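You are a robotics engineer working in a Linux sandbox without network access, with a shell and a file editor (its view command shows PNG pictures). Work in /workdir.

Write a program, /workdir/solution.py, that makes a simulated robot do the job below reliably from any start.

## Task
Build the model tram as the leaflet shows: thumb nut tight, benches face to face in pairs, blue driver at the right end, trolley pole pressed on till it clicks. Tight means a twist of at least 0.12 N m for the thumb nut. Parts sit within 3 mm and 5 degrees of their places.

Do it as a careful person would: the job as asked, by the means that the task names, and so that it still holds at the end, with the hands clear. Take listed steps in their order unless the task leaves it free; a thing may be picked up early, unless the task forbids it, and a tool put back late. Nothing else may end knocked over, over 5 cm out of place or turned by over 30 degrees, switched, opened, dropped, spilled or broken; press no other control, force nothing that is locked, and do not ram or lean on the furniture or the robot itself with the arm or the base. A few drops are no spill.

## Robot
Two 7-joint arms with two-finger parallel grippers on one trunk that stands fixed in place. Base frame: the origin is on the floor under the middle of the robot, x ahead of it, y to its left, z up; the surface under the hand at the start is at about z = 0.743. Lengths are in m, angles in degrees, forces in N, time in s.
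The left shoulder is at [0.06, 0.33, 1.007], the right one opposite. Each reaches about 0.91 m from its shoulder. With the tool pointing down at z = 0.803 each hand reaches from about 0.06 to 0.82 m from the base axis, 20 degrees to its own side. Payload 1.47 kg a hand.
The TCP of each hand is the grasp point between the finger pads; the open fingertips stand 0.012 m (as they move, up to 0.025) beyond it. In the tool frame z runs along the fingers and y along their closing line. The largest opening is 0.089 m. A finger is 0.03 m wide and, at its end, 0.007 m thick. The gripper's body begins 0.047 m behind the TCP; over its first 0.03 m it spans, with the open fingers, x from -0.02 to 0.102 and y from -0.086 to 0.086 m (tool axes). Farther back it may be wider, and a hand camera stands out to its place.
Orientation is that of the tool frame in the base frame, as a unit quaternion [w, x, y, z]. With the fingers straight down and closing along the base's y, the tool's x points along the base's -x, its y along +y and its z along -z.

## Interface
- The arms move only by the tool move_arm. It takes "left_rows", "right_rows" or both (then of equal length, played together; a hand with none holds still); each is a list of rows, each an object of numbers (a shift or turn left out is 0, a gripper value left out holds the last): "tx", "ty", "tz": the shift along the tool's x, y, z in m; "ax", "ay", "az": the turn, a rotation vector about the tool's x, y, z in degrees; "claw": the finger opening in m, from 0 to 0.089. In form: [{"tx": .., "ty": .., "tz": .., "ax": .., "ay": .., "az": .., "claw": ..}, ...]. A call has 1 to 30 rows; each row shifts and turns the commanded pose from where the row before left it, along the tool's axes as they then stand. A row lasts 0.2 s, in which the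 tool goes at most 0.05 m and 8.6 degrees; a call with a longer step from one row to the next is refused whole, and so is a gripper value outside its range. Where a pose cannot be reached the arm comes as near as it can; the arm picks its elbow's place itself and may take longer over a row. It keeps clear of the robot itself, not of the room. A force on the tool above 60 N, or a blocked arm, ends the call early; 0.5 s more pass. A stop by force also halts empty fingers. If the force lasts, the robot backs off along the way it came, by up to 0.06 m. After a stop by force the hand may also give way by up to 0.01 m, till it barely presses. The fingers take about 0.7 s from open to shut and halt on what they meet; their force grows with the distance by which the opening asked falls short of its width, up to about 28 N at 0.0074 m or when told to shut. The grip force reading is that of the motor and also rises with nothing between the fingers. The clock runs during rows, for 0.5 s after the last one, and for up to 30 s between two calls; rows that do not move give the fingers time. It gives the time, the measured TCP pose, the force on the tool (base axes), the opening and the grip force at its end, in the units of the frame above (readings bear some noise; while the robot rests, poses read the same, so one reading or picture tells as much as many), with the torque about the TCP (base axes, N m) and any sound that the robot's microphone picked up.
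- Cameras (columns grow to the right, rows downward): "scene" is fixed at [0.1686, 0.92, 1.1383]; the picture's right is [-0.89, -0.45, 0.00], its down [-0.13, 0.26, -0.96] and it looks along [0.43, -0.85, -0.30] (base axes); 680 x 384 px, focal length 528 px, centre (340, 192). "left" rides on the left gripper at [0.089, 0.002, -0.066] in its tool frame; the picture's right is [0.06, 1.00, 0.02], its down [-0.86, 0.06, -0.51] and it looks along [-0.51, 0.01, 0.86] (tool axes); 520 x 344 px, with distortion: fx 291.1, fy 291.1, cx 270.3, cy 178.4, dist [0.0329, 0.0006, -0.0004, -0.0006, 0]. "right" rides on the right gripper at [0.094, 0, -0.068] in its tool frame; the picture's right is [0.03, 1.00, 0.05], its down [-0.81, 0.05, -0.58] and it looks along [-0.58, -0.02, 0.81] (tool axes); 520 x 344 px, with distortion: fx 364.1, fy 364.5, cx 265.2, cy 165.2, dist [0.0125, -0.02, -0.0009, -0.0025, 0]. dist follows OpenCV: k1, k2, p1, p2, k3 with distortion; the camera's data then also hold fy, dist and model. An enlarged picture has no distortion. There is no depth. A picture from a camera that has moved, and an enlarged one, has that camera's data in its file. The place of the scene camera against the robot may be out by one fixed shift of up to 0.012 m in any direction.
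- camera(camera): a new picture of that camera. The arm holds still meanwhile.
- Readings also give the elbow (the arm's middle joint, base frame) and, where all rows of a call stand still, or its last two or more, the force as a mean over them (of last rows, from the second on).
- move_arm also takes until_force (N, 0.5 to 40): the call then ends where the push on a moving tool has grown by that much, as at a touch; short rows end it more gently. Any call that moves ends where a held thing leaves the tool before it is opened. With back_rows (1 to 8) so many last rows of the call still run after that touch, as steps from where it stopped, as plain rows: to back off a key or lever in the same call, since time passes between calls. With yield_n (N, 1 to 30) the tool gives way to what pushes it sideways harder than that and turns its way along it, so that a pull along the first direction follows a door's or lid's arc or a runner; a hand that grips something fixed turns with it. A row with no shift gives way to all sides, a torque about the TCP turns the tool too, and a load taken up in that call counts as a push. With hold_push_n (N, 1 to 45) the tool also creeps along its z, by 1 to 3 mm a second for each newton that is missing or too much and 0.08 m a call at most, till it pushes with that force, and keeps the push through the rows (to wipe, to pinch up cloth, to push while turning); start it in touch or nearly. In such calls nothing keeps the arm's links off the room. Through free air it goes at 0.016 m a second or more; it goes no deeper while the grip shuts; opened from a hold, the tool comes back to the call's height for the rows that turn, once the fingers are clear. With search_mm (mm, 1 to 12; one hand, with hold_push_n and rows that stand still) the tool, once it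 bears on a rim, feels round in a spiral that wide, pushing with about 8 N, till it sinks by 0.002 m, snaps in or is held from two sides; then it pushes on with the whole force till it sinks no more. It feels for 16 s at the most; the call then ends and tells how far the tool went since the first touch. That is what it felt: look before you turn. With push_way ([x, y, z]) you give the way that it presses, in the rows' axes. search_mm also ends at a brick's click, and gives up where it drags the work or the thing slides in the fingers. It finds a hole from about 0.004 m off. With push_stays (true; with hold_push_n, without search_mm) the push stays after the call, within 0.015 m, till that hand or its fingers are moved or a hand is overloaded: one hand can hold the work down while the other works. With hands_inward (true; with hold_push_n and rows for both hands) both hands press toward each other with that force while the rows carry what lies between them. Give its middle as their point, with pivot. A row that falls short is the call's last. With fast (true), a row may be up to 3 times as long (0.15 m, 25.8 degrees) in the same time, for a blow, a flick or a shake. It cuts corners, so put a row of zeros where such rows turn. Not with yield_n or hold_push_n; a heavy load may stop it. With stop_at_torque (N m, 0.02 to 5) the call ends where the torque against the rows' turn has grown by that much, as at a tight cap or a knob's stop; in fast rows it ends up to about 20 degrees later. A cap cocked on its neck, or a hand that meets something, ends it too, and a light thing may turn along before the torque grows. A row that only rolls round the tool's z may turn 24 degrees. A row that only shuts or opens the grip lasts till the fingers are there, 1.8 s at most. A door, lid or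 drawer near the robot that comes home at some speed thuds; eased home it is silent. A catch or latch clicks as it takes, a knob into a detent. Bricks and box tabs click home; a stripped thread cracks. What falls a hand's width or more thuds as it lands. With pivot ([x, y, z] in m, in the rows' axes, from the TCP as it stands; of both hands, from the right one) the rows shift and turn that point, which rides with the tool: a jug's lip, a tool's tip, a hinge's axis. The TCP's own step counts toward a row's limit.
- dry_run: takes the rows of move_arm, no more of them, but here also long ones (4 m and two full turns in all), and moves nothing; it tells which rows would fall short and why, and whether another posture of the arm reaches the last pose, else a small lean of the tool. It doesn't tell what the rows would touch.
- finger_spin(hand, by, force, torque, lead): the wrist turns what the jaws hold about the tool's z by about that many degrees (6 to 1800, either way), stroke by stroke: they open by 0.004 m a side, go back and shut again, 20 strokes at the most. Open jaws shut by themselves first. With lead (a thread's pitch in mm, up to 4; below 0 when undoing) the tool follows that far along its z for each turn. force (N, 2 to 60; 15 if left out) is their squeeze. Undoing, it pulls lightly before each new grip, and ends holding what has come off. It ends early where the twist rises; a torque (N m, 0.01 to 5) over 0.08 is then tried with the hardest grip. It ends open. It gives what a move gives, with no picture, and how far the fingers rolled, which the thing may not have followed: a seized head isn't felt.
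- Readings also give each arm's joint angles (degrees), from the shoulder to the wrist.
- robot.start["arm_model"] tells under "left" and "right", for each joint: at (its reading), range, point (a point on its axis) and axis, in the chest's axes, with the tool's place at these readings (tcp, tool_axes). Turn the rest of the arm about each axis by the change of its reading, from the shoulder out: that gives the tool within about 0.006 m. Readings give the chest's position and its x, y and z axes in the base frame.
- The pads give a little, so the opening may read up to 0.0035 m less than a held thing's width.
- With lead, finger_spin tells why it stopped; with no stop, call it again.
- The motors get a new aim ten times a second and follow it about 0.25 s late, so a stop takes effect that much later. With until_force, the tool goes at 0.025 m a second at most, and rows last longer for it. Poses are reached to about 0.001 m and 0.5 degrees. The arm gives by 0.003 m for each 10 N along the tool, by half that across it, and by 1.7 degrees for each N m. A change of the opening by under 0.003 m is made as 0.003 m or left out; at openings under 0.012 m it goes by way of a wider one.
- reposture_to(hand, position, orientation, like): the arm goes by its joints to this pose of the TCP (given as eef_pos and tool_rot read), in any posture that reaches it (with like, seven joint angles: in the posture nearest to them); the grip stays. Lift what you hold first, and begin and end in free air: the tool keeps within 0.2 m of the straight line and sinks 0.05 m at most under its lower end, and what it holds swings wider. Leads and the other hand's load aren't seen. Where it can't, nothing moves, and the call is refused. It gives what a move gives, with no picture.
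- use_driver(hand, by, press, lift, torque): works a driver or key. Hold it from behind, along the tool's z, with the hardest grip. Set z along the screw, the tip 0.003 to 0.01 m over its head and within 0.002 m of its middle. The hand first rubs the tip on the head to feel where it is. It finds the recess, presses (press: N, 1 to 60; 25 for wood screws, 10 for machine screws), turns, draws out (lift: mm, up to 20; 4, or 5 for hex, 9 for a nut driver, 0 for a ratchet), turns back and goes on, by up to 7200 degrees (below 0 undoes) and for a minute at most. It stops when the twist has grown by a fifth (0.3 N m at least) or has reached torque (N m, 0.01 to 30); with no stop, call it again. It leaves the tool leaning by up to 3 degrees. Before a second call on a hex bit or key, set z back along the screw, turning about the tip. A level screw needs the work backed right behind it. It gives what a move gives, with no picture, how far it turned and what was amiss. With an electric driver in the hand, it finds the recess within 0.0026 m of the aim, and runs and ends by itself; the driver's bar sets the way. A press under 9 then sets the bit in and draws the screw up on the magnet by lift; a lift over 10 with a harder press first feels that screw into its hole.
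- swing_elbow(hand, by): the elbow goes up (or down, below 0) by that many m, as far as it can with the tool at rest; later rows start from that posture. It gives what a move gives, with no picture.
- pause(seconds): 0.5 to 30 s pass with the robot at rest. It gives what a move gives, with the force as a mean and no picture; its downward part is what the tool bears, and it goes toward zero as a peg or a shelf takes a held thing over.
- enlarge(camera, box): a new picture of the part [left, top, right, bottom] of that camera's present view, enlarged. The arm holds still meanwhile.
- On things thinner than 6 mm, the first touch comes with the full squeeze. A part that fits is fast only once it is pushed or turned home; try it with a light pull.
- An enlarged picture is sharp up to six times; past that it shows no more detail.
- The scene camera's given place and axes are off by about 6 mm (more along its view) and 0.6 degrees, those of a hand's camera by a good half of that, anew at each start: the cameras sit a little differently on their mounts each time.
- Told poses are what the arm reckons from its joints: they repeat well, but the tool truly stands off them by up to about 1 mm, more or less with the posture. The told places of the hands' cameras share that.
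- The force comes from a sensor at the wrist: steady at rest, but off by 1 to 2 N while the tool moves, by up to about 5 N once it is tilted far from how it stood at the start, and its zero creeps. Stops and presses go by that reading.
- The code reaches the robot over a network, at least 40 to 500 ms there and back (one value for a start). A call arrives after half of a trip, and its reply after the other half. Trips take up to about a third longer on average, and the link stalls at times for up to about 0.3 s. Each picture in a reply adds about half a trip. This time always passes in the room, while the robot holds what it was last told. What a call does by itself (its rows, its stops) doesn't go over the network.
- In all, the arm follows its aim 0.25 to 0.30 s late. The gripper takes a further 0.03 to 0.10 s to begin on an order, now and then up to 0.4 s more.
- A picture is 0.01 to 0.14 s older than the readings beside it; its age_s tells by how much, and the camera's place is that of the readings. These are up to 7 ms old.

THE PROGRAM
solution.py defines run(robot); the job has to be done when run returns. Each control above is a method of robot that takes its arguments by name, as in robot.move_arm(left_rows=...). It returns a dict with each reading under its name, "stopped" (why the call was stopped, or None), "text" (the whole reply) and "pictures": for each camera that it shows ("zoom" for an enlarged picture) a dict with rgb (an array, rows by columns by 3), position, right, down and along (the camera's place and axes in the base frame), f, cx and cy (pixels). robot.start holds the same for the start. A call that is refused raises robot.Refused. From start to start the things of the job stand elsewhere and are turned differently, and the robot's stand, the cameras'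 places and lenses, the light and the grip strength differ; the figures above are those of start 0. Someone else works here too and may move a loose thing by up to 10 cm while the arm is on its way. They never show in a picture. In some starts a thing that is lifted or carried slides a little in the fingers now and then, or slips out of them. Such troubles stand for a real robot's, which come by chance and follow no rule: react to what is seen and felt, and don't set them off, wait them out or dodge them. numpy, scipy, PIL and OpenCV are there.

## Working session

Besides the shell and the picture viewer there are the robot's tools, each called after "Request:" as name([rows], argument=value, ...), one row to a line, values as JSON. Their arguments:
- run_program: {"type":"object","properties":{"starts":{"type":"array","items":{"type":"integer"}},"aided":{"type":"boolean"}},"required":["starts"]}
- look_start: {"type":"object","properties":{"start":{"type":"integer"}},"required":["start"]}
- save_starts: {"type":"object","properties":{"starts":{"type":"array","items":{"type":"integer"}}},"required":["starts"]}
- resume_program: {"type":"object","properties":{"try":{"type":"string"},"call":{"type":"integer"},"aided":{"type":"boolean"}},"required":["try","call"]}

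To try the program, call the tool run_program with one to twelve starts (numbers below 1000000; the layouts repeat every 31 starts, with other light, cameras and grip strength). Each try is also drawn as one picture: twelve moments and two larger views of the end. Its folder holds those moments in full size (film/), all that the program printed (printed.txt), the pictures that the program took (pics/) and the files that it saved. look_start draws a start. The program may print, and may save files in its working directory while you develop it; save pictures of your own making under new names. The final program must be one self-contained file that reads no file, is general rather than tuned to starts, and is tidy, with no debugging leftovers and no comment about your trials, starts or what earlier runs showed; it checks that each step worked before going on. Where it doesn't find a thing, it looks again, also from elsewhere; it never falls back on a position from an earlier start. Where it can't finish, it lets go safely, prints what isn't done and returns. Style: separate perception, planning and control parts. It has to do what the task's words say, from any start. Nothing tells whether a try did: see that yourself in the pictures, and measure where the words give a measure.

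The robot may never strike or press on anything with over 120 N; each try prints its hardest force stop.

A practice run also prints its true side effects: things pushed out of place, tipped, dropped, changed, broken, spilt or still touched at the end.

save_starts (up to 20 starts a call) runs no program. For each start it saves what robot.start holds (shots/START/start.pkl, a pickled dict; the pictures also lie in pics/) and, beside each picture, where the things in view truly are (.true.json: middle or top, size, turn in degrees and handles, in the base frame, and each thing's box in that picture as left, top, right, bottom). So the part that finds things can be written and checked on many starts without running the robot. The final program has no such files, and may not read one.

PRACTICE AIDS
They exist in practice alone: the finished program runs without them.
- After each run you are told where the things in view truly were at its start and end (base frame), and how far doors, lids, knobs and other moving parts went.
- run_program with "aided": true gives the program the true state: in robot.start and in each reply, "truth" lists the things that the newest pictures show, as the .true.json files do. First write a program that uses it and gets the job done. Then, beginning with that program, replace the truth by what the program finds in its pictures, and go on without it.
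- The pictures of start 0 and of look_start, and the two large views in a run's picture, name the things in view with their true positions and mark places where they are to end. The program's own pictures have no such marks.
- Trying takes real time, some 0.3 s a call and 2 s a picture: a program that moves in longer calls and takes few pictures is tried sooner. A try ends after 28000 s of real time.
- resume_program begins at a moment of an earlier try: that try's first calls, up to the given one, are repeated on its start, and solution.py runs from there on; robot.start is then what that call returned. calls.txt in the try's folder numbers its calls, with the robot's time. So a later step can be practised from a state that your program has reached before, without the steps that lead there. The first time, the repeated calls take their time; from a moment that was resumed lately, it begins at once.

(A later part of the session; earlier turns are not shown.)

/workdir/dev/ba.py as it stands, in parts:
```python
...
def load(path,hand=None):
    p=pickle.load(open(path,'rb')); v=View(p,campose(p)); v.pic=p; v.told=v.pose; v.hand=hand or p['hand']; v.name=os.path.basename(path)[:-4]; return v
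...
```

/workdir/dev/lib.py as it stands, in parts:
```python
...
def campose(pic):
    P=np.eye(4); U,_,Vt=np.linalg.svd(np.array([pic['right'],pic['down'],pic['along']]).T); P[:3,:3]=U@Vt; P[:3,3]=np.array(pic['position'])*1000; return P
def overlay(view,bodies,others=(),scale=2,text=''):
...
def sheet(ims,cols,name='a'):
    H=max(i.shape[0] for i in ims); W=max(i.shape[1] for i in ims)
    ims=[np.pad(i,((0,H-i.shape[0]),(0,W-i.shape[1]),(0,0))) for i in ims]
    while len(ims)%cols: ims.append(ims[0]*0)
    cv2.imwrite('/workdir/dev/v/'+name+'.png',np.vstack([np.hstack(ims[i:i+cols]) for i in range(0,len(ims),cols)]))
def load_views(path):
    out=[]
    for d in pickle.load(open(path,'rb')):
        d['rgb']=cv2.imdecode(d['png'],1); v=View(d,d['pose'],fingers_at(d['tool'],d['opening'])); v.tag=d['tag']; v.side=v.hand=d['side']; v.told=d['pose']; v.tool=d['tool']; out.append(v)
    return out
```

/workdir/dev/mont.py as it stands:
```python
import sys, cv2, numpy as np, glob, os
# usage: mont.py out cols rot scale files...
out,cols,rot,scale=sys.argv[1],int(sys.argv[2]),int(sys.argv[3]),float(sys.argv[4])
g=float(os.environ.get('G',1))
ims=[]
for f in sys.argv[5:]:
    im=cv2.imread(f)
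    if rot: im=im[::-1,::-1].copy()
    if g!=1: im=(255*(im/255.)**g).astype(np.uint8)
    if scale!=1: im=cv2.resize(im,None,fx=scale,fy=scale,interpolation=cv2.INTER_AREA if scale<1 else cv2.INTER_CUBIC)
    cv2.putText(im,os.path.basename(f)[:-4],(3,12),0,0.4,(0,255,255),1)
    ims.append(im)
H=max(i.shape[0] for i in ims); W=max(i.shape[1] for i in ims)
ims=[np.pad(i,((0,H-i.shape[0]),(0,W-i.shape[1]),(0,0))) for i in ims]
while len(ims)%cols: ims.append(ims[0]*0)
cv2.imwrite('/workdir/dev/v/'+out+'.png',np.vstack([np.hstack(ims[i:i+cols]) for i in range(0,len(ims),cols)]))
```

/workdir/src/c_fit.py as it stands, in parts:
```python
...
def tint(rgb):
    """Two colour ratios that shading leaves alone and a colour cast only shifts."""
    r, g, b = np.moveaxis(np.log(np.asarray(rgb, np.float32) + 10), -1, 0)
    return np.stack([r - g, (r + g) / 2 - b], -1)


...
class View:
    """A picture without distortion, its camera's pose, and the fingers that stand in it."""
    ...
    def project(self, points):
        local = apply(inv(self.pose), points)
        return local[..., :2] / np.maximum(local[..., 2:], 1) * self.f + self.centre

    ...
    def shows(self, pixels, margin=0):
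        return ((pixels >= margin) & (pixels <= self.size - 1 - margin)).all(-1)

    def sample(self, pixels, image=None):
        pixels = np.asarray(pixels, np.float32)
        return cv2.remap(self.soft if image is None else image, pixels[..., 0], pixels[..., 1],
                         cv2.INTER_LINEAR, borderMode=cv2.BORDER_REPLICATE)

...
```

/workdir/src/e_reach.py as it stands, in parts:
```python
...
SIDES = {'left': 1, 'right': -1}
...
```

Request:
run_program(starts=[2,3,5,7,8,9,12,13], aided=true)

```text
start 2: the program crashed; ended at 6 s after 3 calls; force stops 0; side effects: none; picture: runs/012_start2/film.png
truly, at the start (base frame, m): cobbled plinth middle [0.646, 0.052, 0.768], turned 126.0 degrees; wheelset middle [0.346, 0.359, 0.747], turned -34.0 degrees; wheelset middle [0.528, -0.208, 0.747], turned -83.0 degrees; tram truck middle [0.381, 0.205, 0.749], turned 96.0 degrees; tram floor middle [0.469, -0.01, 0.74], turned -92.0 degrees; tram bench middle [0.616, -0.132, 0.751], turned -180.0 degrees; tram bench middle [0.442, -0.297, 0.751], turned -147.0 degrees; tram bench middle [0.73, -0.196, 0.751], turned -140.0 degrees; tram bench middle [0.462, -0.441, 0.751], turned -156.0 degrees; driver figure middle [0.462, -0.166, 0.756], turned 82.0 degrees; passenger figure middle [0.416, -0.332, 0.756], turned 112.0 degrees; tram side middle [0.515, 0.268, 0.768], turned -59.0 degrees; tram side middle [0.552, 0.291, 0.768], turned 121.0 degrees; tram cab middle [0.385, -0.492, 0.764], turned 170.0 degrees; tram cab middle [0.651, -0.19, 0.764], turned 149.0 degrees; tram roof middle [0.779, 0.364, 0.752], turned -63.0 degrees
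truly, at the end (base frame, m): cobbled plinth middle [0.646, 0.052, 0.768], turned 126.0 degrees; wheelset middle [0.346, 0.359, 0.747], turned -34.0 degrees; wheelset middle [0.528, -0.208, 0.747], turned -83.0 degrees; tram truck middle [0.381, 0.205, 0.749], turned 96.0 degrees; tram floor middle [0.469, -0.01, 0.74], turned -92.0 degrees; tram bench middle [0.616, -0.132, 0.751], turned -180.0 degrees; tram bench middle [0.442, -0.297, 0.751], turned -147.0 degrees; tram bench middle [0.73, -0.196, 0.751], turned -140.0 degrees; tram bench middle [0.462, -0.441, 0.751], turned -156.0 degrees; driver figure middle [0.462, -0.166, 0.756], turned 82.0 degrees; passenger figure middle [0.416, -0.332, 0.756], turned 112.0 degrees; tram side middle [0.515, 0.268, 0.768], turned -59.0 degrees; tram side middle [0.552, 0.291, 0.768], turned 121.0 degrees; tram cab middle [0.385, -0.492, 0.764], turned 170.0 degrees; tram cab middle [0.651, -0.19, 0.764], turned 149.0 degrees; tram roof middle [0.779, 0.364, 0.752], turned -63.0 degrees
  return _methods._mean(a, axis=axis, dtype=dtype,
  ret = um.true_divide(
Traceback (most recent call last):
  File "solution.py", line 760, in run
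    for x0,y0,bw,bh in blobs0(w):
                       ~~~~~~^^^
  File "solution.py", line 735, in blobs0
    n,lab,st,_=cv2.connectedComponentsWithStats(core); big=lab==1+st[1:,4].argmax()
                                                                  ~~~~~~~~~~~~~~~^^
ValueError: attempt to get argmax of an empty sequence

start 3: the program ran to its end; ended at 89 s after 67 calls; force stops 0; side effects: none; picture: runs/012_start3/film.png
truly, at the start (base frame, m): cobbled plinth middle [0.716, 0.036, 0.764], turned -84.0 degrees; wheelset middle [0.706, 0.231, 0.743], turned 75.0 degrees; wheelset middle [0.603, -0.321, 0.743], turned 116.0 degrees; tram truck middle [0.411, 0.339, 0.745], turned -54.0 degrees; tram floor middle [0.488, 0.104, 0.736], turned 93.0 degrees; tram bench middle [0.398, -0.141, 0.746], turned 9.0 degrees; tram bench middle [0.399, -0.036, 0.746], turned -87.0 degrees; tram bench middle [0.548, -0.381, 0.746], turned 82.0 degrees; tram bench middle [0.44, -0.288, 0.746], turned 68.0 degrees; driver figure middle [0.447, -0.168, 0.751], turned -50.0 degrees; passenger figure middle [0.535, -0.045, 0.751], turned -173.0 degrees; tram side middle [0.519, 0.35, 0.764], turned -69.0 degrees; tram side middle [0.56, 0.366, 0.764], turned 111.0 degrees; tram cab middle [0.499, -0.252, 0.76], turned -141.0 degrees; tram cab middle [0.431, -0.234, 0.76], turned -120.0 degrees; tram roof middle [0.674, 0.401, 0.747], turned 84.0 degrees
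truly, at the end (base frame, m): cobbled plinth middle [0.716, 0.036, 0.764], turned -84.0 degrees; wheelset middle [0.706, 0.231, 0.743], turned 75.0 degrees; tram truck middle [0.411, 0.339, 0.745], turned -54.0 degrees; tram floor middle [0.488, 0.104, 0.736], turned 93.0 degrees; tram bench middle [0.398, -0.141, 0.746], turned 9.0 degrees; tram bench middle [0.399, -0.036, 0.746], turned -87.0 degrees; tram bench middle [0.548, -0.381, 0.746], turned 82.0 degrees; tram bench middle [0.44, -0.288, 0.746], turned 68.0 degrees; driver figure middle [0.447, -0.168, 0.751], turned -50.0 degrees; passenger figure middle [0.535, -0.045, 0.751], turned -173.0 degrees; tram side middle [0.519, 0.35, 0.764], turned -69.0 degrees; tram side middle [0.56, 0.366, 0.764], turned 111.0 degrees; tram cab middle [0.499, -0.252, 0.76], turned -141.0 degrees; tram cab middle [0.431, -0.234, 0.76], turned -120.0 degrees; tram roof middle [0.674, 0.401, 0.747], turned 84.0 degrees; destination box middle [0.648, 0.571, 0.74], turned -39.0 degrees

start 5: the program crashed; ended at 15 s after 4 calls; force stops 0; side effects: none; picture: runs/012_start5/film.png
truly, at the start (base frame, m): cobbled plinth middle [0.622, 0.175, 0.766], turned 16.0 degrees; wheelset middle [0.563, -0.242, 0.745], turned -34.0 degrees; wheelset middle [0.368, 0.369, 0.745], turned 51.0 degrees; tram truck middle [0.614, 0.349, 0.747], turned 143.0 degrees; tram floor middle [0.435, 0.317, 0.738], turned -102.0 degrees; tram bench middle [0.505, 0.048, 0.748], turned 38.0 degrees; tram bench middle [0.469, -0.072, 0.748], turned -99.0 degrees; tram bench middle [0.406, -0.106, 0.748], turned 158.0 degrees; tram bench middle [0.8, -0.073, 0.748], turned -26.0 degrees; driver figure middle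 [0.486, -0.124, 0.753], turned 92.0 degrees; passenger figure middle [0.681, -0.251, 0.753], turned 93.0 degrees; tram side middle [0.556, 0.509, 0.766], turned -97.0 degrees; tram side middle [0.6, 0.504, 0.766], turned 83.0 degrees; tram cab middle [0.616, -0.031, 0.762], turned 88.0 degrees; tram cab middle [0.459, -0.264, 0.762], turned 111.0 degrees; tram roof middle [0.583, 0.663, 0.749], turned 6.0 degrees
truly, at the end (base frame, m): cobbled plinth middle [0.622, 0.175, 0.766], turned 16.0 degrees; wheelset middle [0.563, -0.242, 0.745], turned -34.0 degrees; wheelset middle [0.368, 0.369, 0.745], turned 51.0 degrees; tram truck middle [0.614, 0.349, 0.747], turned 143.0 degrees; tram floor middle [0.435, 0.317, 0.738], turned -102.0 degrees; tram bench middle [0.505, 0.048, 0.748], turned 38.0 degrees; tram bench middle [0.469, -0.072, 0.748], turned -99.0 degrees; tram bench middle [0.406, -0.106, 0.748], turned 158.0 degrees; tram bench middle [0.8, -0.073, 0.748], turned -26.0 degrees; driver figure middle [0.486, -0.124, 0.753], turned 92.0 degrees; passenger figure middle [0.681, -0.251, 0.753], turned 93.0 degrees; tram side middle [0.556, 0.509, 0.766], turned -97.0 degrees; tram side middle [0.6, 0.504, 0.766], turned 83.0 degrees; tram cab middle [0.616, -0.031, 0.762], turned 88.0 degrees; tram cab middle [0.459, -0.264, 0.762], turned 111.0 degrees; tram roof middle [0.583, 0.663, 0.749], turned 6.0 degrees
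  return _methods._mean(a, axis=axis, dtype=dtype,
  ret = um.true_divide(
Traceback (most recent call last):
  File "solution.py", line 760, in run
    for x0,y0,bw,bh in blobs0(w):
                       ~~~~~~^^^
  File "solution.py", line 735, in blobs0
    n,lab,st,_=cv2.connectedComponentsWithStats(core); big=lab==1+st[1:,4].argmax()
                                                                  ~~~~~~~~~~~~~~~^^
ValueError: attempt to get argmax of an empty sequence

start 7: the program crashed; ended at 8 s after 3 calls; force stops 0; side effects: none; picture: runs/012_start7/film.png
truly, at the start (base frame, m): cobbled plinth middle [0.623, -0.021, 0.78], turned -79.0 degrees; wheelset middle [0.61, -0.36, 0.759], turned 125.0 degrees; wheelset middle [0.425, -0.472, 0.759], turned -81.0 degrees; tram truck middle [0.483, 0.136, 0.761], turned -18.0 degrees; tram floor middle [0.462, -0.069, 0.752], turned 80.0 degrees; tram bench middle [0.442, 0.234, 0.763], turned 89.0 degrees; tram bench middle [0.601, -0.266, 0.763], turned -142.0 degrees; tram bench middle [0.48, -0.342, 0.763], turned 11.0 degrees; tram bench middle [0.445, 0.514, 0.763], turned -92.0 degrees; driver figure middle [0.663, -0.269, 0.768], turned -105.0 degrees; passenger figure middle [0.539, -0.187, 0.768], turned -116.0 degrees; tram side middle [0.52, 0.32, 0.78], turned -72.0 degrees; tram side middle [0.562, 0.334, 0.78], turned 108.0 degrees; tram cab middle [0.439, -0.375, 0.776], turned -61.0 degrees; tram cab middle [0.571, -0.525, 0.776], turned -117.0 degrees; tram roof middle [0.772, 0.347, 0.764], turned 81.0 degrees
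truly, at the end (base frame, m): cobbled plinth middle [0.623, -0.021, 0.78], turned -79.0 degrees; wheelset middle [0.61, -0.36, 0.759], turned 125.0 degrees; wheelset middle [0.425, -0.472, 0.759], turned -81.0 degrees; tram truck middle [0.483, 0.136, 0.761], turned -18.0 degrees; tram floor middle [0.462, -0.069, 0.752], turned 80.0 degrees; tram bench middle [0.442, 0.234, 0.763], turned 89.0 degrees; tram bench middle [0.601, -0.266, 0.763], turned -142.0 degrees; tram bench middle [0.48, -0.342, 0.763], turned 11.0 degrees; tram bench middle [0.445, 0.514, 0.763], turned -92.0 degrees; driver figure middle [0.663, -0.269, 0.768], turned -105.0 degrees; passenger figure middle [0.539, -0.187, 0.768], turned -116.0 degrees; tram side middle [0.52, 0.32, 0.78], turned -72.0 degrees; tram side middle [0.562, 0.334, 0.78], turned 108.0 degrees; tram cab middle [0.439, -0.375, 0.776], turned -61.0 degrees; tram cab middle [0.571, -0.525, 0.776], turned -117.0 degrees; tram roof middle [0.772, 0.347, 0.764], turned 81.0 degrees
  return _methods._mean(a, axis=axis, dtype=dtype,
  ret = um.true_divide(
Traceback (most recent call last):
  File "solution.py", line 760, in run
    for x0,y0,bw,bh in blobs0(w):
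                       ~~~~~~^^^
  File "solution.py", line 735, in blobs0
    n,lab,st,_=cv2.connectedComponentsWithStats(core); big=lab==1+st[1:,4].argmax()
                                                                  ~~~~~~~~~~~~~~~^^
ValueError: attempt to get argmax of an empty sequence

start 8: the program crashed; ended at 9 s after 3 calls; force stops 0; side effects: none; picture: runs/012_start8/film.png
truly, at the start (base frame, m): cobbled plinth middle [0.59, -0.205, 0.763], turned 158.0 degrees; wheelset middle [0.396, 0.449, 0.742], turned -43.0 degrees; wheelset middle [0.597, -0.314, 0.742], turned -90.0 degrees; tram truck middle [0.731, 0.101, 0.744], turned 148.0 degrees; tram floor middle [0.389, -0.026, 0.735], turned 87.0 degrees; tram bench middle [0.392, -0.346, 0.745], turned 85.0 degrees; tram bench middle [0.347, -0.272, 0.745], turned -10.0 degrees; tram bench middle [0.566, 0.406, 0.745], turned 13.0 degrees; tram bench middle [0.321, -0.437, 0.745], turned -2.0 degrees; driver figure middle [0.389, -0.235, 0.751], turned -39.0 degrees; passenger figure middle [0.494, -0.303, 0.751], turned 163.0 degrees; tram side middle [0.509, 0.247, 0.763], turned -86.0 degrees; tram side middle [0.553, 0.249, 0.763], turned 94.0 degrees; tram cab middle [0.694, -0.044, 0.759], turned 103.0 degrees; tram cab middle [0.427, -0.485, 0.759], turned -60.0 degrees; tram roof middle [0.73, 0.246, 0.746], turned -27.0 degrees
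truly, at the end (base frame, m): cobbled plinth middle [0.59, -0.205, 0.763], turned 158.0 degrees; wheelset middle [0.396, 0.449, 0.742], turned -43.0 degrees; wheelset middle [0.597, -0.314, 0.742], turned -90.0 degrees; tram truck middle [0.731, 0.101, 0.744], turned 148.0 degrees; tram floor middle [0.389, -0.026, 0.735], turned 87.0 degrees; tram bench middle [0.392, -0.346, 0.745], turned 85.0 degrees; tram bench middle [0.347, -0.272, 0.745], turned -10.0 degrees; tram bench middle [0.566, 0.406, 0.745], turned 13.0 degrees; tram bench middle [0.321, -0.437, 0.745], turned -2.0 degrees; driver figure middle [0.389, -0.235, 0.751], turned -39.0 degrees; passenger figure middle [0.494, -0.303, 0.751], turned 163.0 degrees; tram side middle [0.509, 0.247, 0.763], turned -86.0 degrees; tram side middle [0.553, 0.249, 0.763], turned 94.0 degrees; tram cab middle [0.694, -0.044, 0.759], turned 103.0 degrees; tram cab middle [0.427, -0.485, 0.759], turned -60.0 degrees; tram roof middle [0.73, 0.246, 0.746], turned -27.0 degrees
  return _methods._mean(a, axis=axis, dtype=dtype,
  ret = um.true_divide(
Traceback (most recent call last):
  File "solution.py", line 760, in run
    for x0,y0,bw,bh in blobs0(w):
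                       ~~~~~~^^^
  File "solution.py", line 735, in blobs0
    n,lab,st,_=cv2.connectedComponentsWithStats(core); big=lab==1+st[1:,4].argmax()
                                                                  ~~~~~~~~~~~~~~~^^
ValueError: attempt to get argmax of an empty sequence

start 9: the program ran to its end; ended at 93 s after 66 calls; force stops 0; side effects: none; picture: runs/012_start9/film.png
truly, at the start (base frame, m): cobbled plinth middle [0.675, 0.028, 0.774], turned -67.0 degrees; wheelset middle [0.626, 0.481, 0.753], turned 134.0 degrees; wheelset middle [0.698, -0.14, 0.753], turned 84.0 degrees; tram truck middle [0.473, 0.267, 0.755], turned 110.0 degrees; tram floor middle [0.477, 0.033, 0.746], turned -96.0 degrees; tram bench middle [0.516, -0.109, 0.757], turned -1.0 degrees; tram bench middle [0.547, 0.053, 0.757], turned 84.0 degrees; tram bench middle [0.817, 0.109, 0.757], turned 151.0 degrees; tram bench middle [0.598, -0.323, 0.757], turned -51.0 degrees; driver figure middle [0.501, -0.264, 0.762], turned 16.0 degrees; passenger figure middle [0.616, -0.232, 0.762], turned -21.0 degrees; tram side middle [0.56, 0.347, 0.774], turned -96.0 degrees; tram side middle [0.603, 0.342, 0.774], turned 84.0 degrees; tram cab middle [0.84, -0.212, 0.77], turned 178.0 degrees; tram cab middle [0.572, -0.093, 0.77], turned 137.0 degrees; tram roof middle [0.784, 0.46, 0.758], turned 146.0 degrees
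truly, at the end (base frame, m): cobbled plinth middle [0.675, 0.028, 0.774], turned -67.0 degrees; wheelset middle [0.626, 0.481, 0.753], turned 134.0 degrees; wheelset middle [0.698, -0.14, 0.753], turned 84.0 degrees; tram truck middle [0.473, 0.267, 0.755], turned 110.0 degrees; tram floor middle [0.477, 0.033, 0.746], turned -96.0 degrees; tram bench middle [0.516, -0.109, 0.757], turned -1.0 degrees; tram bench middle [0.547, 0.053, 0.757], turned 84.0 degrees; tram bench middle [0.817, 0.109, 0.757], turned 151.0 degrees; tram bench middle [0.598, -0.323, 0.757], turned -51.0 degrees; passenger figure middle [0.616, -0.232, 0.762], turned -21.0 degrees; tram side middle [0.56, 0.347, 0.774], turned -96.0 degrees; tram side middle [0.603, 0.342, 0.774], turned 84.0 degrees; tram cab middle [0.84, -0.212, 0.77], turned 178.0 degrees; tram cab middle [0.572, -0.093, 0.77], turned 137.0 degrees; tram roof middle [0.784, 0.46, 0.758], turned 146.0 degrees; destination box middle [0.64, -0.311, 0.751], turned 167.0 degrees

start 12: the program crashed; ended at 10 s after 3 calls; force stops 0; side effects: none; picture: runs/012_start12/film.png
truly, at the start (base frame, m): cobbled plinth middle [0.686, 0.079, 0.769], turned 46.0 degrees; wheelset middle [0.65, 0.568, 0.748], turned -168.0 degrees; wheelset middle [0.533, -0.181, 0.748], turned -125.0 degrees; tram truck middle [0.635, 0.294, 0.75], turned 6.0 degrees; tram floor middle [0.493, 0.127, 0.741], turned -93.0 degrees; tram bench middle [0.48, -0.243, 0.751], turned -39.0 degrees; tram bench middle [0.571, -0.157, 0.751], turned -58.0 degrees; tram bench middle [0.624, -0.405, 0.751], turned 17.0 degrees; tram bench middle [0.6, -0.114, 0.751], turned 142.0 degrees; driver figure middle [0.565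, -0.336, 0.757], turned 21.0 degrees; passenger figure middle [0.538, -0.415, 0.757], turned -22.0 degrees; tram side middle [0.571, 0.433, 0.769], turned -93.0 degrees; tram side middle [0.615, 0.431, 0.769], turned 87.0 degrees; tram cab middle [0.512, -0.109, 0.765], turned -85.0 degrees; tram cab middle [0.518, -0.307, 0.765], turned 1.0 degrees; tram roof middle [0.798, 0.39, 0.752], turned 2.0 degrees
truly, at the end (base frame, m): cobbled plinth middle [0.686, 0.079, 0.769], turned 46.0 degrees; wheelset middle [0.65, 0.568, 0.748], turned -168.0 degrees; wheelset middle [0.533, -0.181, 0.748], turned -125.0 degrees; tram truck middle [0.635, 0.294, 0.75], turned 6.0 degrees; tram floor middle [0.493, 0.127, 0.741], turned -93.0 degrees; tram bench middle [0.48, -0.243, 0.751], turned -39.0 degrees; tram bench middle [0.571, -0.157, 0.751], turned -58.0 degrees; tram bench middle [0.624, -0.405, 0.751], turned 17.0 degrees; tram bench middle [0.6, -0.114, 0.751], turned 142.0 degrees; driver figure middle [0.565, -0.336, 0.757], turned 21.0 degrees; tram side middle [0.571, 0.433, 0.769], turned -93.0 degrees; tram side middle [0.615, 0.431, 0.769], turned 87.0 degrees; tram cab middle [0.512, -0.109, 0.765], turned -85.0 degrees; tram cab middle [0.518, -0.307, 0.765], turned 1.0 degrees; tram roof middle [0.798, 0.39, 0.752], turned 2.0 degrees; destination box middle [0.649, -0.154, 0.745], turned -60.0 degrees
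  return _methods._mean(a, axis=axis, dtype=dtype,
  ret = um.true_divide(
Traceback (most recent call last):
  File "solution.py", line 760, in run
    for x0,y0,bw,bh in blobs0(w):
                       ~~~~~~^^^
  File "solution.py", line 735, in blobs0
    n,lab,st,_=cv2.connectedComponentsWithStats(core); big=lab==1+st[1:,4].argmax()
                                                                  ~~~~~~~~~~~~~~~^^
ValueError: attempt to get argmax of an empty sequence

start 13: the program ran to its end; ended at 78 s after 64 calls; force stops 0; side effects: none; picture: runs/012_start13/film.png
truly, at the start (base frame, m): cobbled plinth middle [0.598, -0.014, 0.766], turned -25.0 degrees; wheelset middle [0.505, -0.311, 0.745], turned 159.0 degrees; wheelset middle [0.534, 0.503, 0.745], turned -13.0 degrees; tram truck middle [0.406, 0.209, 0.747], turned -121.0 degrees; tram floor middle [0.378, 0.011, 0.738], turned -86.0 degrees; tram bench middle [0.38, -0.194, 0.748], turned -175.0 degrees; tram bench middle [0.386, -0.272, 0.748], turned -24.0 degrees; tram bench middle [0.518, 0.384, 0.748], turned -106.0 degrees; tram bench middle [0.491, -0.439, 0.748], turned -101.0 degrees; driver figure middle [0.538, -0.159, 0.754], turned -49.0 degrees; passenger figure middle [0.399, -0.393, 0.754], turned 158.0 degrees; tram side middle [0.497, 0.245, 0.766], turned -97.0 degrees; tram side middle [0.54, 0.24, 0.766], turned 83.0 degrees; tram cab middle [0.533, -0.233, 0.762], turned 174.0 degrees; tram cab middle [0.679, -0.213, 0.762], turned 150.0 degrees; tram roof middle [0.67, 0.223, 0.749], turned 55.0 degrees
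truly, at the end (base frame, m): cobbled plinth middle [0.598, -0.014, 0.766], turned -25.0 degrees; wheelset middle [0.505, -0.311, 0.745], turned 159.0 degrees; wheelset middle [0.534, 0.503, 0.745], turned -13.0 degrees; tram truck middle [0.406, 0.209, 0.747], turned -121.0 degrees; tram floor middle [0.378, 0.011, 0.738], turned -86.0 degrees; tram bench middle [0.38, -0.194, 0.748], turned -175.0 degrees; tram bench middle [0.386, -0.272, 0.748], turned -24.0 degrees; tram bench middle [0.518, 0.384, 0.748], turned -106.0 degrees; tram bench middle [0.491, -0.439, 0.748], turned -101.0 degrees; driver figure middle [0.538, -0.159, 0.754], turned -49.0 degrees; passenger figure middle [0.399, -0.393, 0.754], turned 158.0 degrees; tram side middle [0.497, 0.245, 0.766], turned -97.0 degrees; tram side middle [0.54, 0.24, 0.766], turned 83.0 degrees; tram cab middle [0.533, -0.233, 0.762], turned 174.0 degrees; tram cab middle [0.679, -0.213, 0.762], turned 150.0 degrees; tram roof middle [0.67, 0.223, 0.749], turned 55.0 degrees
```

```bash
cd /workdir; for d in runs/012_*; do echo $d; grep -v -E "^(left_|right_|chest|.*joints allow)" $d/log.txt | cut -c1-150; done; cd dev; python3 - <<'E'
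from lib import *
ims=[]
for s in (3,7,9,12):
    V=load_views(f'../runs/012_start{s}/views.pkl')
    ims+=[cv2.resize(overlay(v,[],scale=1),None,fx=.55,fy=.55,interpolation=cv2.INTER_AREA) for v in V if v.tag=='wide']
sheet(ims,6)
E
```

```text
runs/012_start12
runs/012_start13
runs/012_start2
the right arm fell short [ 420. -340.  960.] time_s: 2.4
right hand out of reach, approached as far as the arm can: row 9 (row 9: joint 7 at its end (1 is at the shoulder); short by 0.004 m and 8.0 degrees)
runs/012_start3
the right arm fell short [461.19803818 174.78693672 863.27523392] time_s: 66.3
right hand out of reach, approached as far as the arm can: row 10 (row 10: the arm would meet the other arm; short by 0.037 m and 3.0 degrees)
runs/012_start5
runs/012_start7
the left arm fell short [ 527.36653163  345.85628519 1085.09211259] time_s: 8.1
left hand out of reach, approached as far as the arm can: row 8 (row 8: joint 7 at its end (1 is at the shoulder); short by 0.01 m and 6.0 degrees)
runs/012_start8
runs/012_start9Traceback (most recent call last):
  File "<stdin>", line 4, in <module>
  File "/workdir/dev/lib.py", line 28, in load_views
    for d in pickle.load(open(path,'rb')):
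                         ~~~~^^^^^^^^^^^
FileNotFoundError: [Errno 2] No such file or directory: '../runs/012_start7/views.pkl'
```

View /workdir/dev/v/a.png

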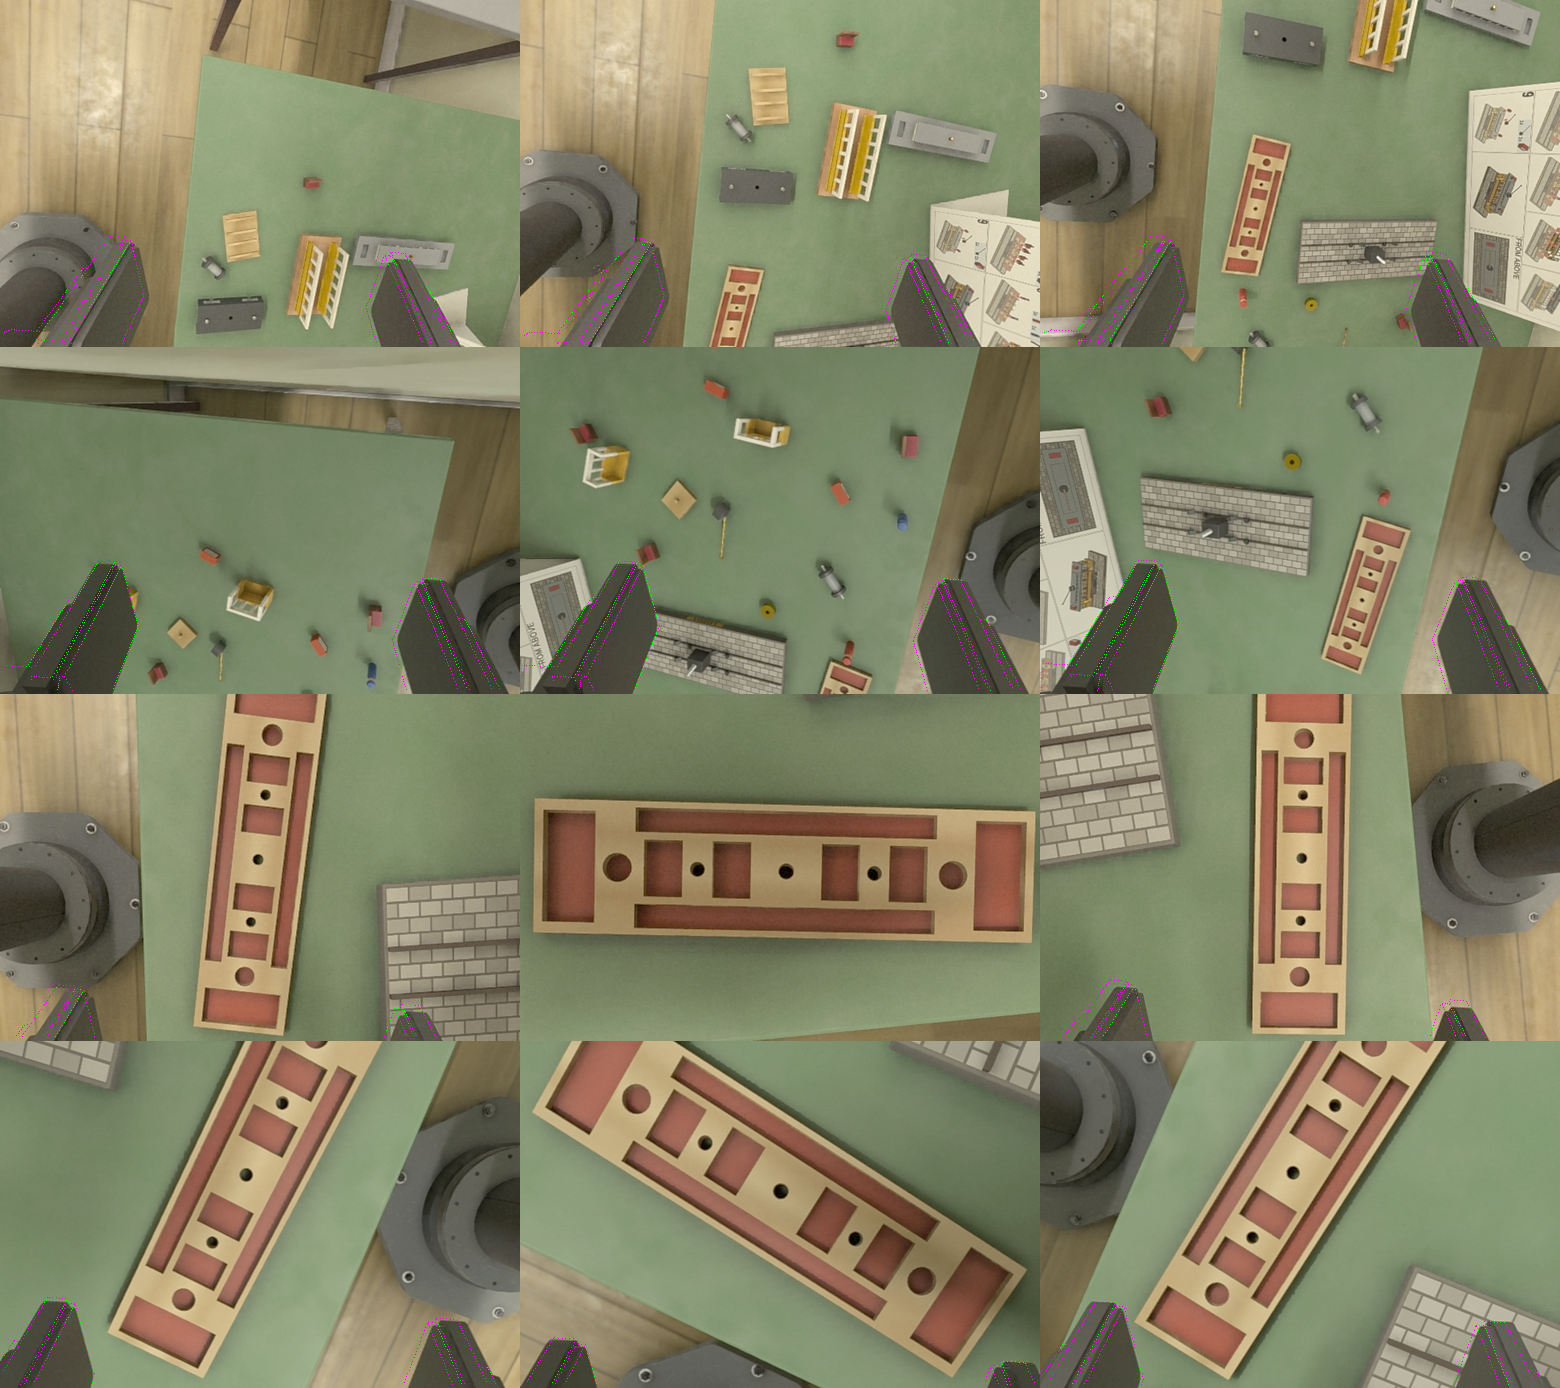

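```bash
cd /workdir/dev; python3 - <<'E'
from lib import *
R=[]
for s in sorted(map(int,os.listdir('../shots'))):
    st=pickle.load(open(f'../shots/{s}/start.pkl','rb')); row=[]
    for h in SIDES:
        p=st['pictures'][h]; v=View(p,campose(p))
        g=np.stack(np.meshgrid(np.arange(520,800,10),np.arange(-400,400,10),[740]),-1).reshape(-1,3)
        px=v.project(g); px=px[v.shows(px,5)]; c=np.median(v.sample(px[None])[0],0); row+=[*c,*tint(c),st[h+'_joint angles'][6]]
    R.append([s]+row)
R=np.array(R); print(R[:14]); print(R.min(0),R.max(0),sep='\n')
E
ls ../runs/012_start2/pics; G=0.7 python3 mont.py a 3 0 0.8 $(for s in 2 5 7 8 12 3; do ls ../runs/012_start$s/pics/*zoom.png | head -1; done)
```

```text
[[   0.     77.51   86.29   57.42   -0.1     0.31 -141.     71.57   83.68   53.75   -0.14    0.32 -145.4 ]
 [   1.     75.92   77.25   61.41   -0.02    0.19 -153.9    77.93   77.59   66.65    0.      0.14 -132.5 ]
 [   2.     62.49   66.23   49.48   -0.05    0.22 -146.5    59.22   65.35   45.25   -0.08    0.27 -149.8 ]
 [   3.     48.95   52.99   40.85   -0.07    0.18 -133.6    53.56   59.24   41.21   -0.09    0.26 -144.7 ]
 [   4.     45.56   61.13   50.12   -0.25    0.04 -150.4    57.9    69.43   53.48   -0.16    0.15 -137.1 ]
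 [   5.     55.4    60.12   45.28   -0.07    0.2   163.1    66.24   75.96   56.85   -0.12    0.19 -139.9 ]
 [   6.     70.04  101.89   81.34   -0.34    0.04 -149.7    64.76   82.81   62.54   -0.22    0.14 -132.8 ]
 [   7.     78.04   87.57   67.23   -0.1     0.18  162.9    91.06  102.13   75.5    -0.1     0.22 -149.1 ]
 [   8.     68.59   80.34   54.96   -0.14    0.26 -155.1    53.69   73.49   56.43   -0.27    0.09 -143.6 ]
 [   9.     63.3    79.1    54.99   -0.2     0.22 -150.2    73.7    83.27   59.69   -0.11    0.24 -150.3 ]
 [  10.     64.46   77.34   57.36   -0.16    0.18 -139.6    56.23   62.79   47.36   -0.09    0.19 -140.2 ]
 [  11.     97.9    93.68   64.37    0.04    0.35 -150.2    80.19   86.7    67.93   -0.07    0.18 -147.6 ]
 [  12.     89.69   88.93   67.4     0.01    0.25 -142.7    87.13   88.01   66.23   -0.01    0.25 -147.  ]
 [  13.     65.48   80.23   54.78   -0.18    0.24 -148.     61.19   71.34   52.42   -0.13    0.2  -146.1 ]]
[   0.     45.56   52.99   40.85   -0.34    0.04 -160.3    53.56   59.24   41.21   -0.27    0.07 -151.7 ]
[1001.     97.9   101.89   81.34    0.04    0.35  163.1    91.06  102.13   75.54    0.      0.32  161.7 ]
000_left.json
000_left.png
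000_right.json
000_right.png
000_scene.json
000_scene.png
004_zoom.json
004_zoom.png
```

View /workdir/dev/v/a.png

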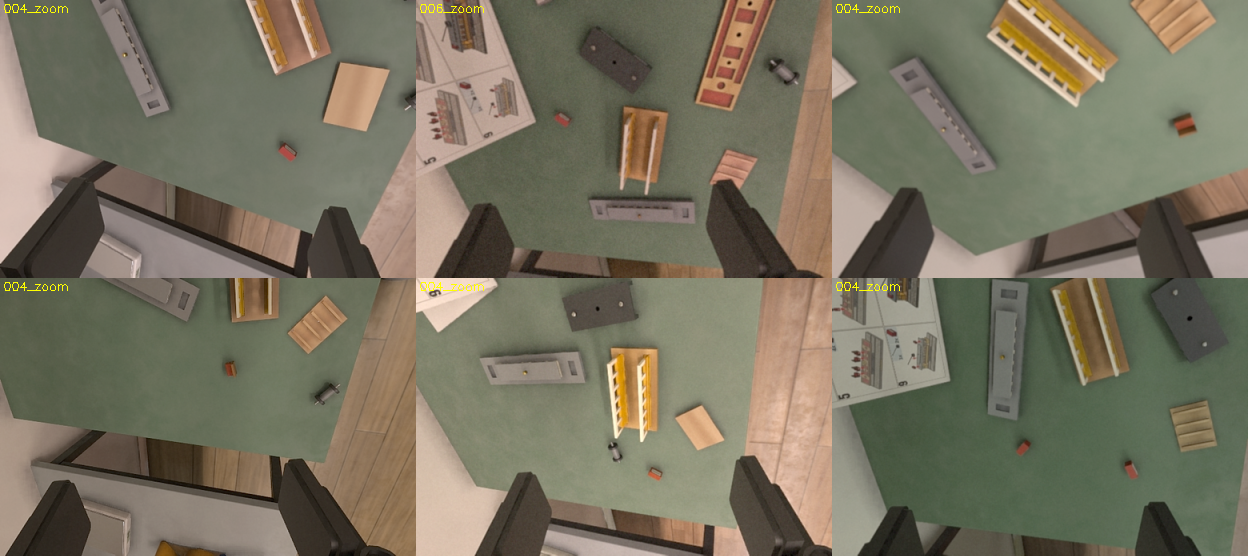

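```bash
cd /workdir/dev; python3 - <<'E'
from lib import *
def greenness(rgb):
    r,g,b=np.moveaxis(np.log(rgb+4),-1,0); return np.minimum(g-r,g-b)
for run in ('010_start1','012_start9'):
    V=load_views(f'../runs/{run}/views.pkl'); out=[]
    for v in V[:22]:
        im=cv2.blur(v.soft,(9,9)); g=greenness(im); ref=np.percentile(g,95); m=g>ref-.08
        out.append(f"{v.tag[0]} {np.median(im[m],0).round().astype(int)} {ref:.2f} {m.mean():.2f}")
    print(run,' | '.join(out))
ims=[]
for run in ('010_start1','012_start9','012_start13'):
    V=load_views(f'../runs/{run}/views.pkl')
    ims+=[cv2.resize(overlay(v,[],scale=1),None,fx=.3,fy=.3,interpolation=cv2.INTER_AREA) for v in V if v.tag!='calib']
sheet(ims,11)
E
```

```text
010_start1 w [77 89 71] 0.15 0.26 | z [75 87 69] 0.16 0.95 | z [76 89 71] 0.16 0.60 | w [ 87 101  80] 0.15 0.47 | z [68 79 62] 0.16 0.74 | z [86 99 79] 0.15 0.67 | z [74 86 68] 0.15 0.64 | z [83 96 76] 0.16 0.93 | z [80 93 74] 0.15 0.55 | w [81 94 74] 0.15 0.38 | c [69 79 63] 0.15 0.49 | c [75 86 69] 0.14 0.49 | c [57 67 52] 0.15 0.60 | c [74 84 67] 0.13 0.65 | c [ 88 100  81] 0.14 0.56 | c [84 97 77] 0.15 0.58 | w [66 77 60] 0.16 0.64 | z [68 79 62] 0.15 0.94 | z [69 79 63] 0.15 0.85 | z [75 86 69] 0.15 0.89 | z [71 83 66] 0.16 0.95 | z [71 83 65] 0.16 0.86
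012_start9 w [71 81 64] 0.16 0.50 | z [75 85 68] 0.12 0.91 | z [66 77 60] 0.16 0.78 | z [76 85 68] 0.14 0.74 | z [72 83 66] 0.16 0.88 | w [67 77 61] 0.16 0.46 | z [65 76 59] 0.16 0.49 | z [68 79 62] 0.17 0.63 | z [76 86 68] 0.13 0.60 | z [69 79 62] 0.15 0.62 | w [64 74 58] 0.16 0.41 | z [61 72 55] 0.16 0.49 | z [75 86 67] 0.14 0.39 | z [66 77 60] 0.15 0.67 | z [63 73 57] 0.16 0.80 | z [63 73 57] 0.16 0.83 | z [58 69 53] 0.17 0.48 | z [64 75 58] 0.16 0.71 | c [67 77 60] 0.14 0.45 | c [81 90 72] 0.13 0.50 | c [59 68 52] 0.14 0.53 | c [70 78 62] 0.13 0.50
```

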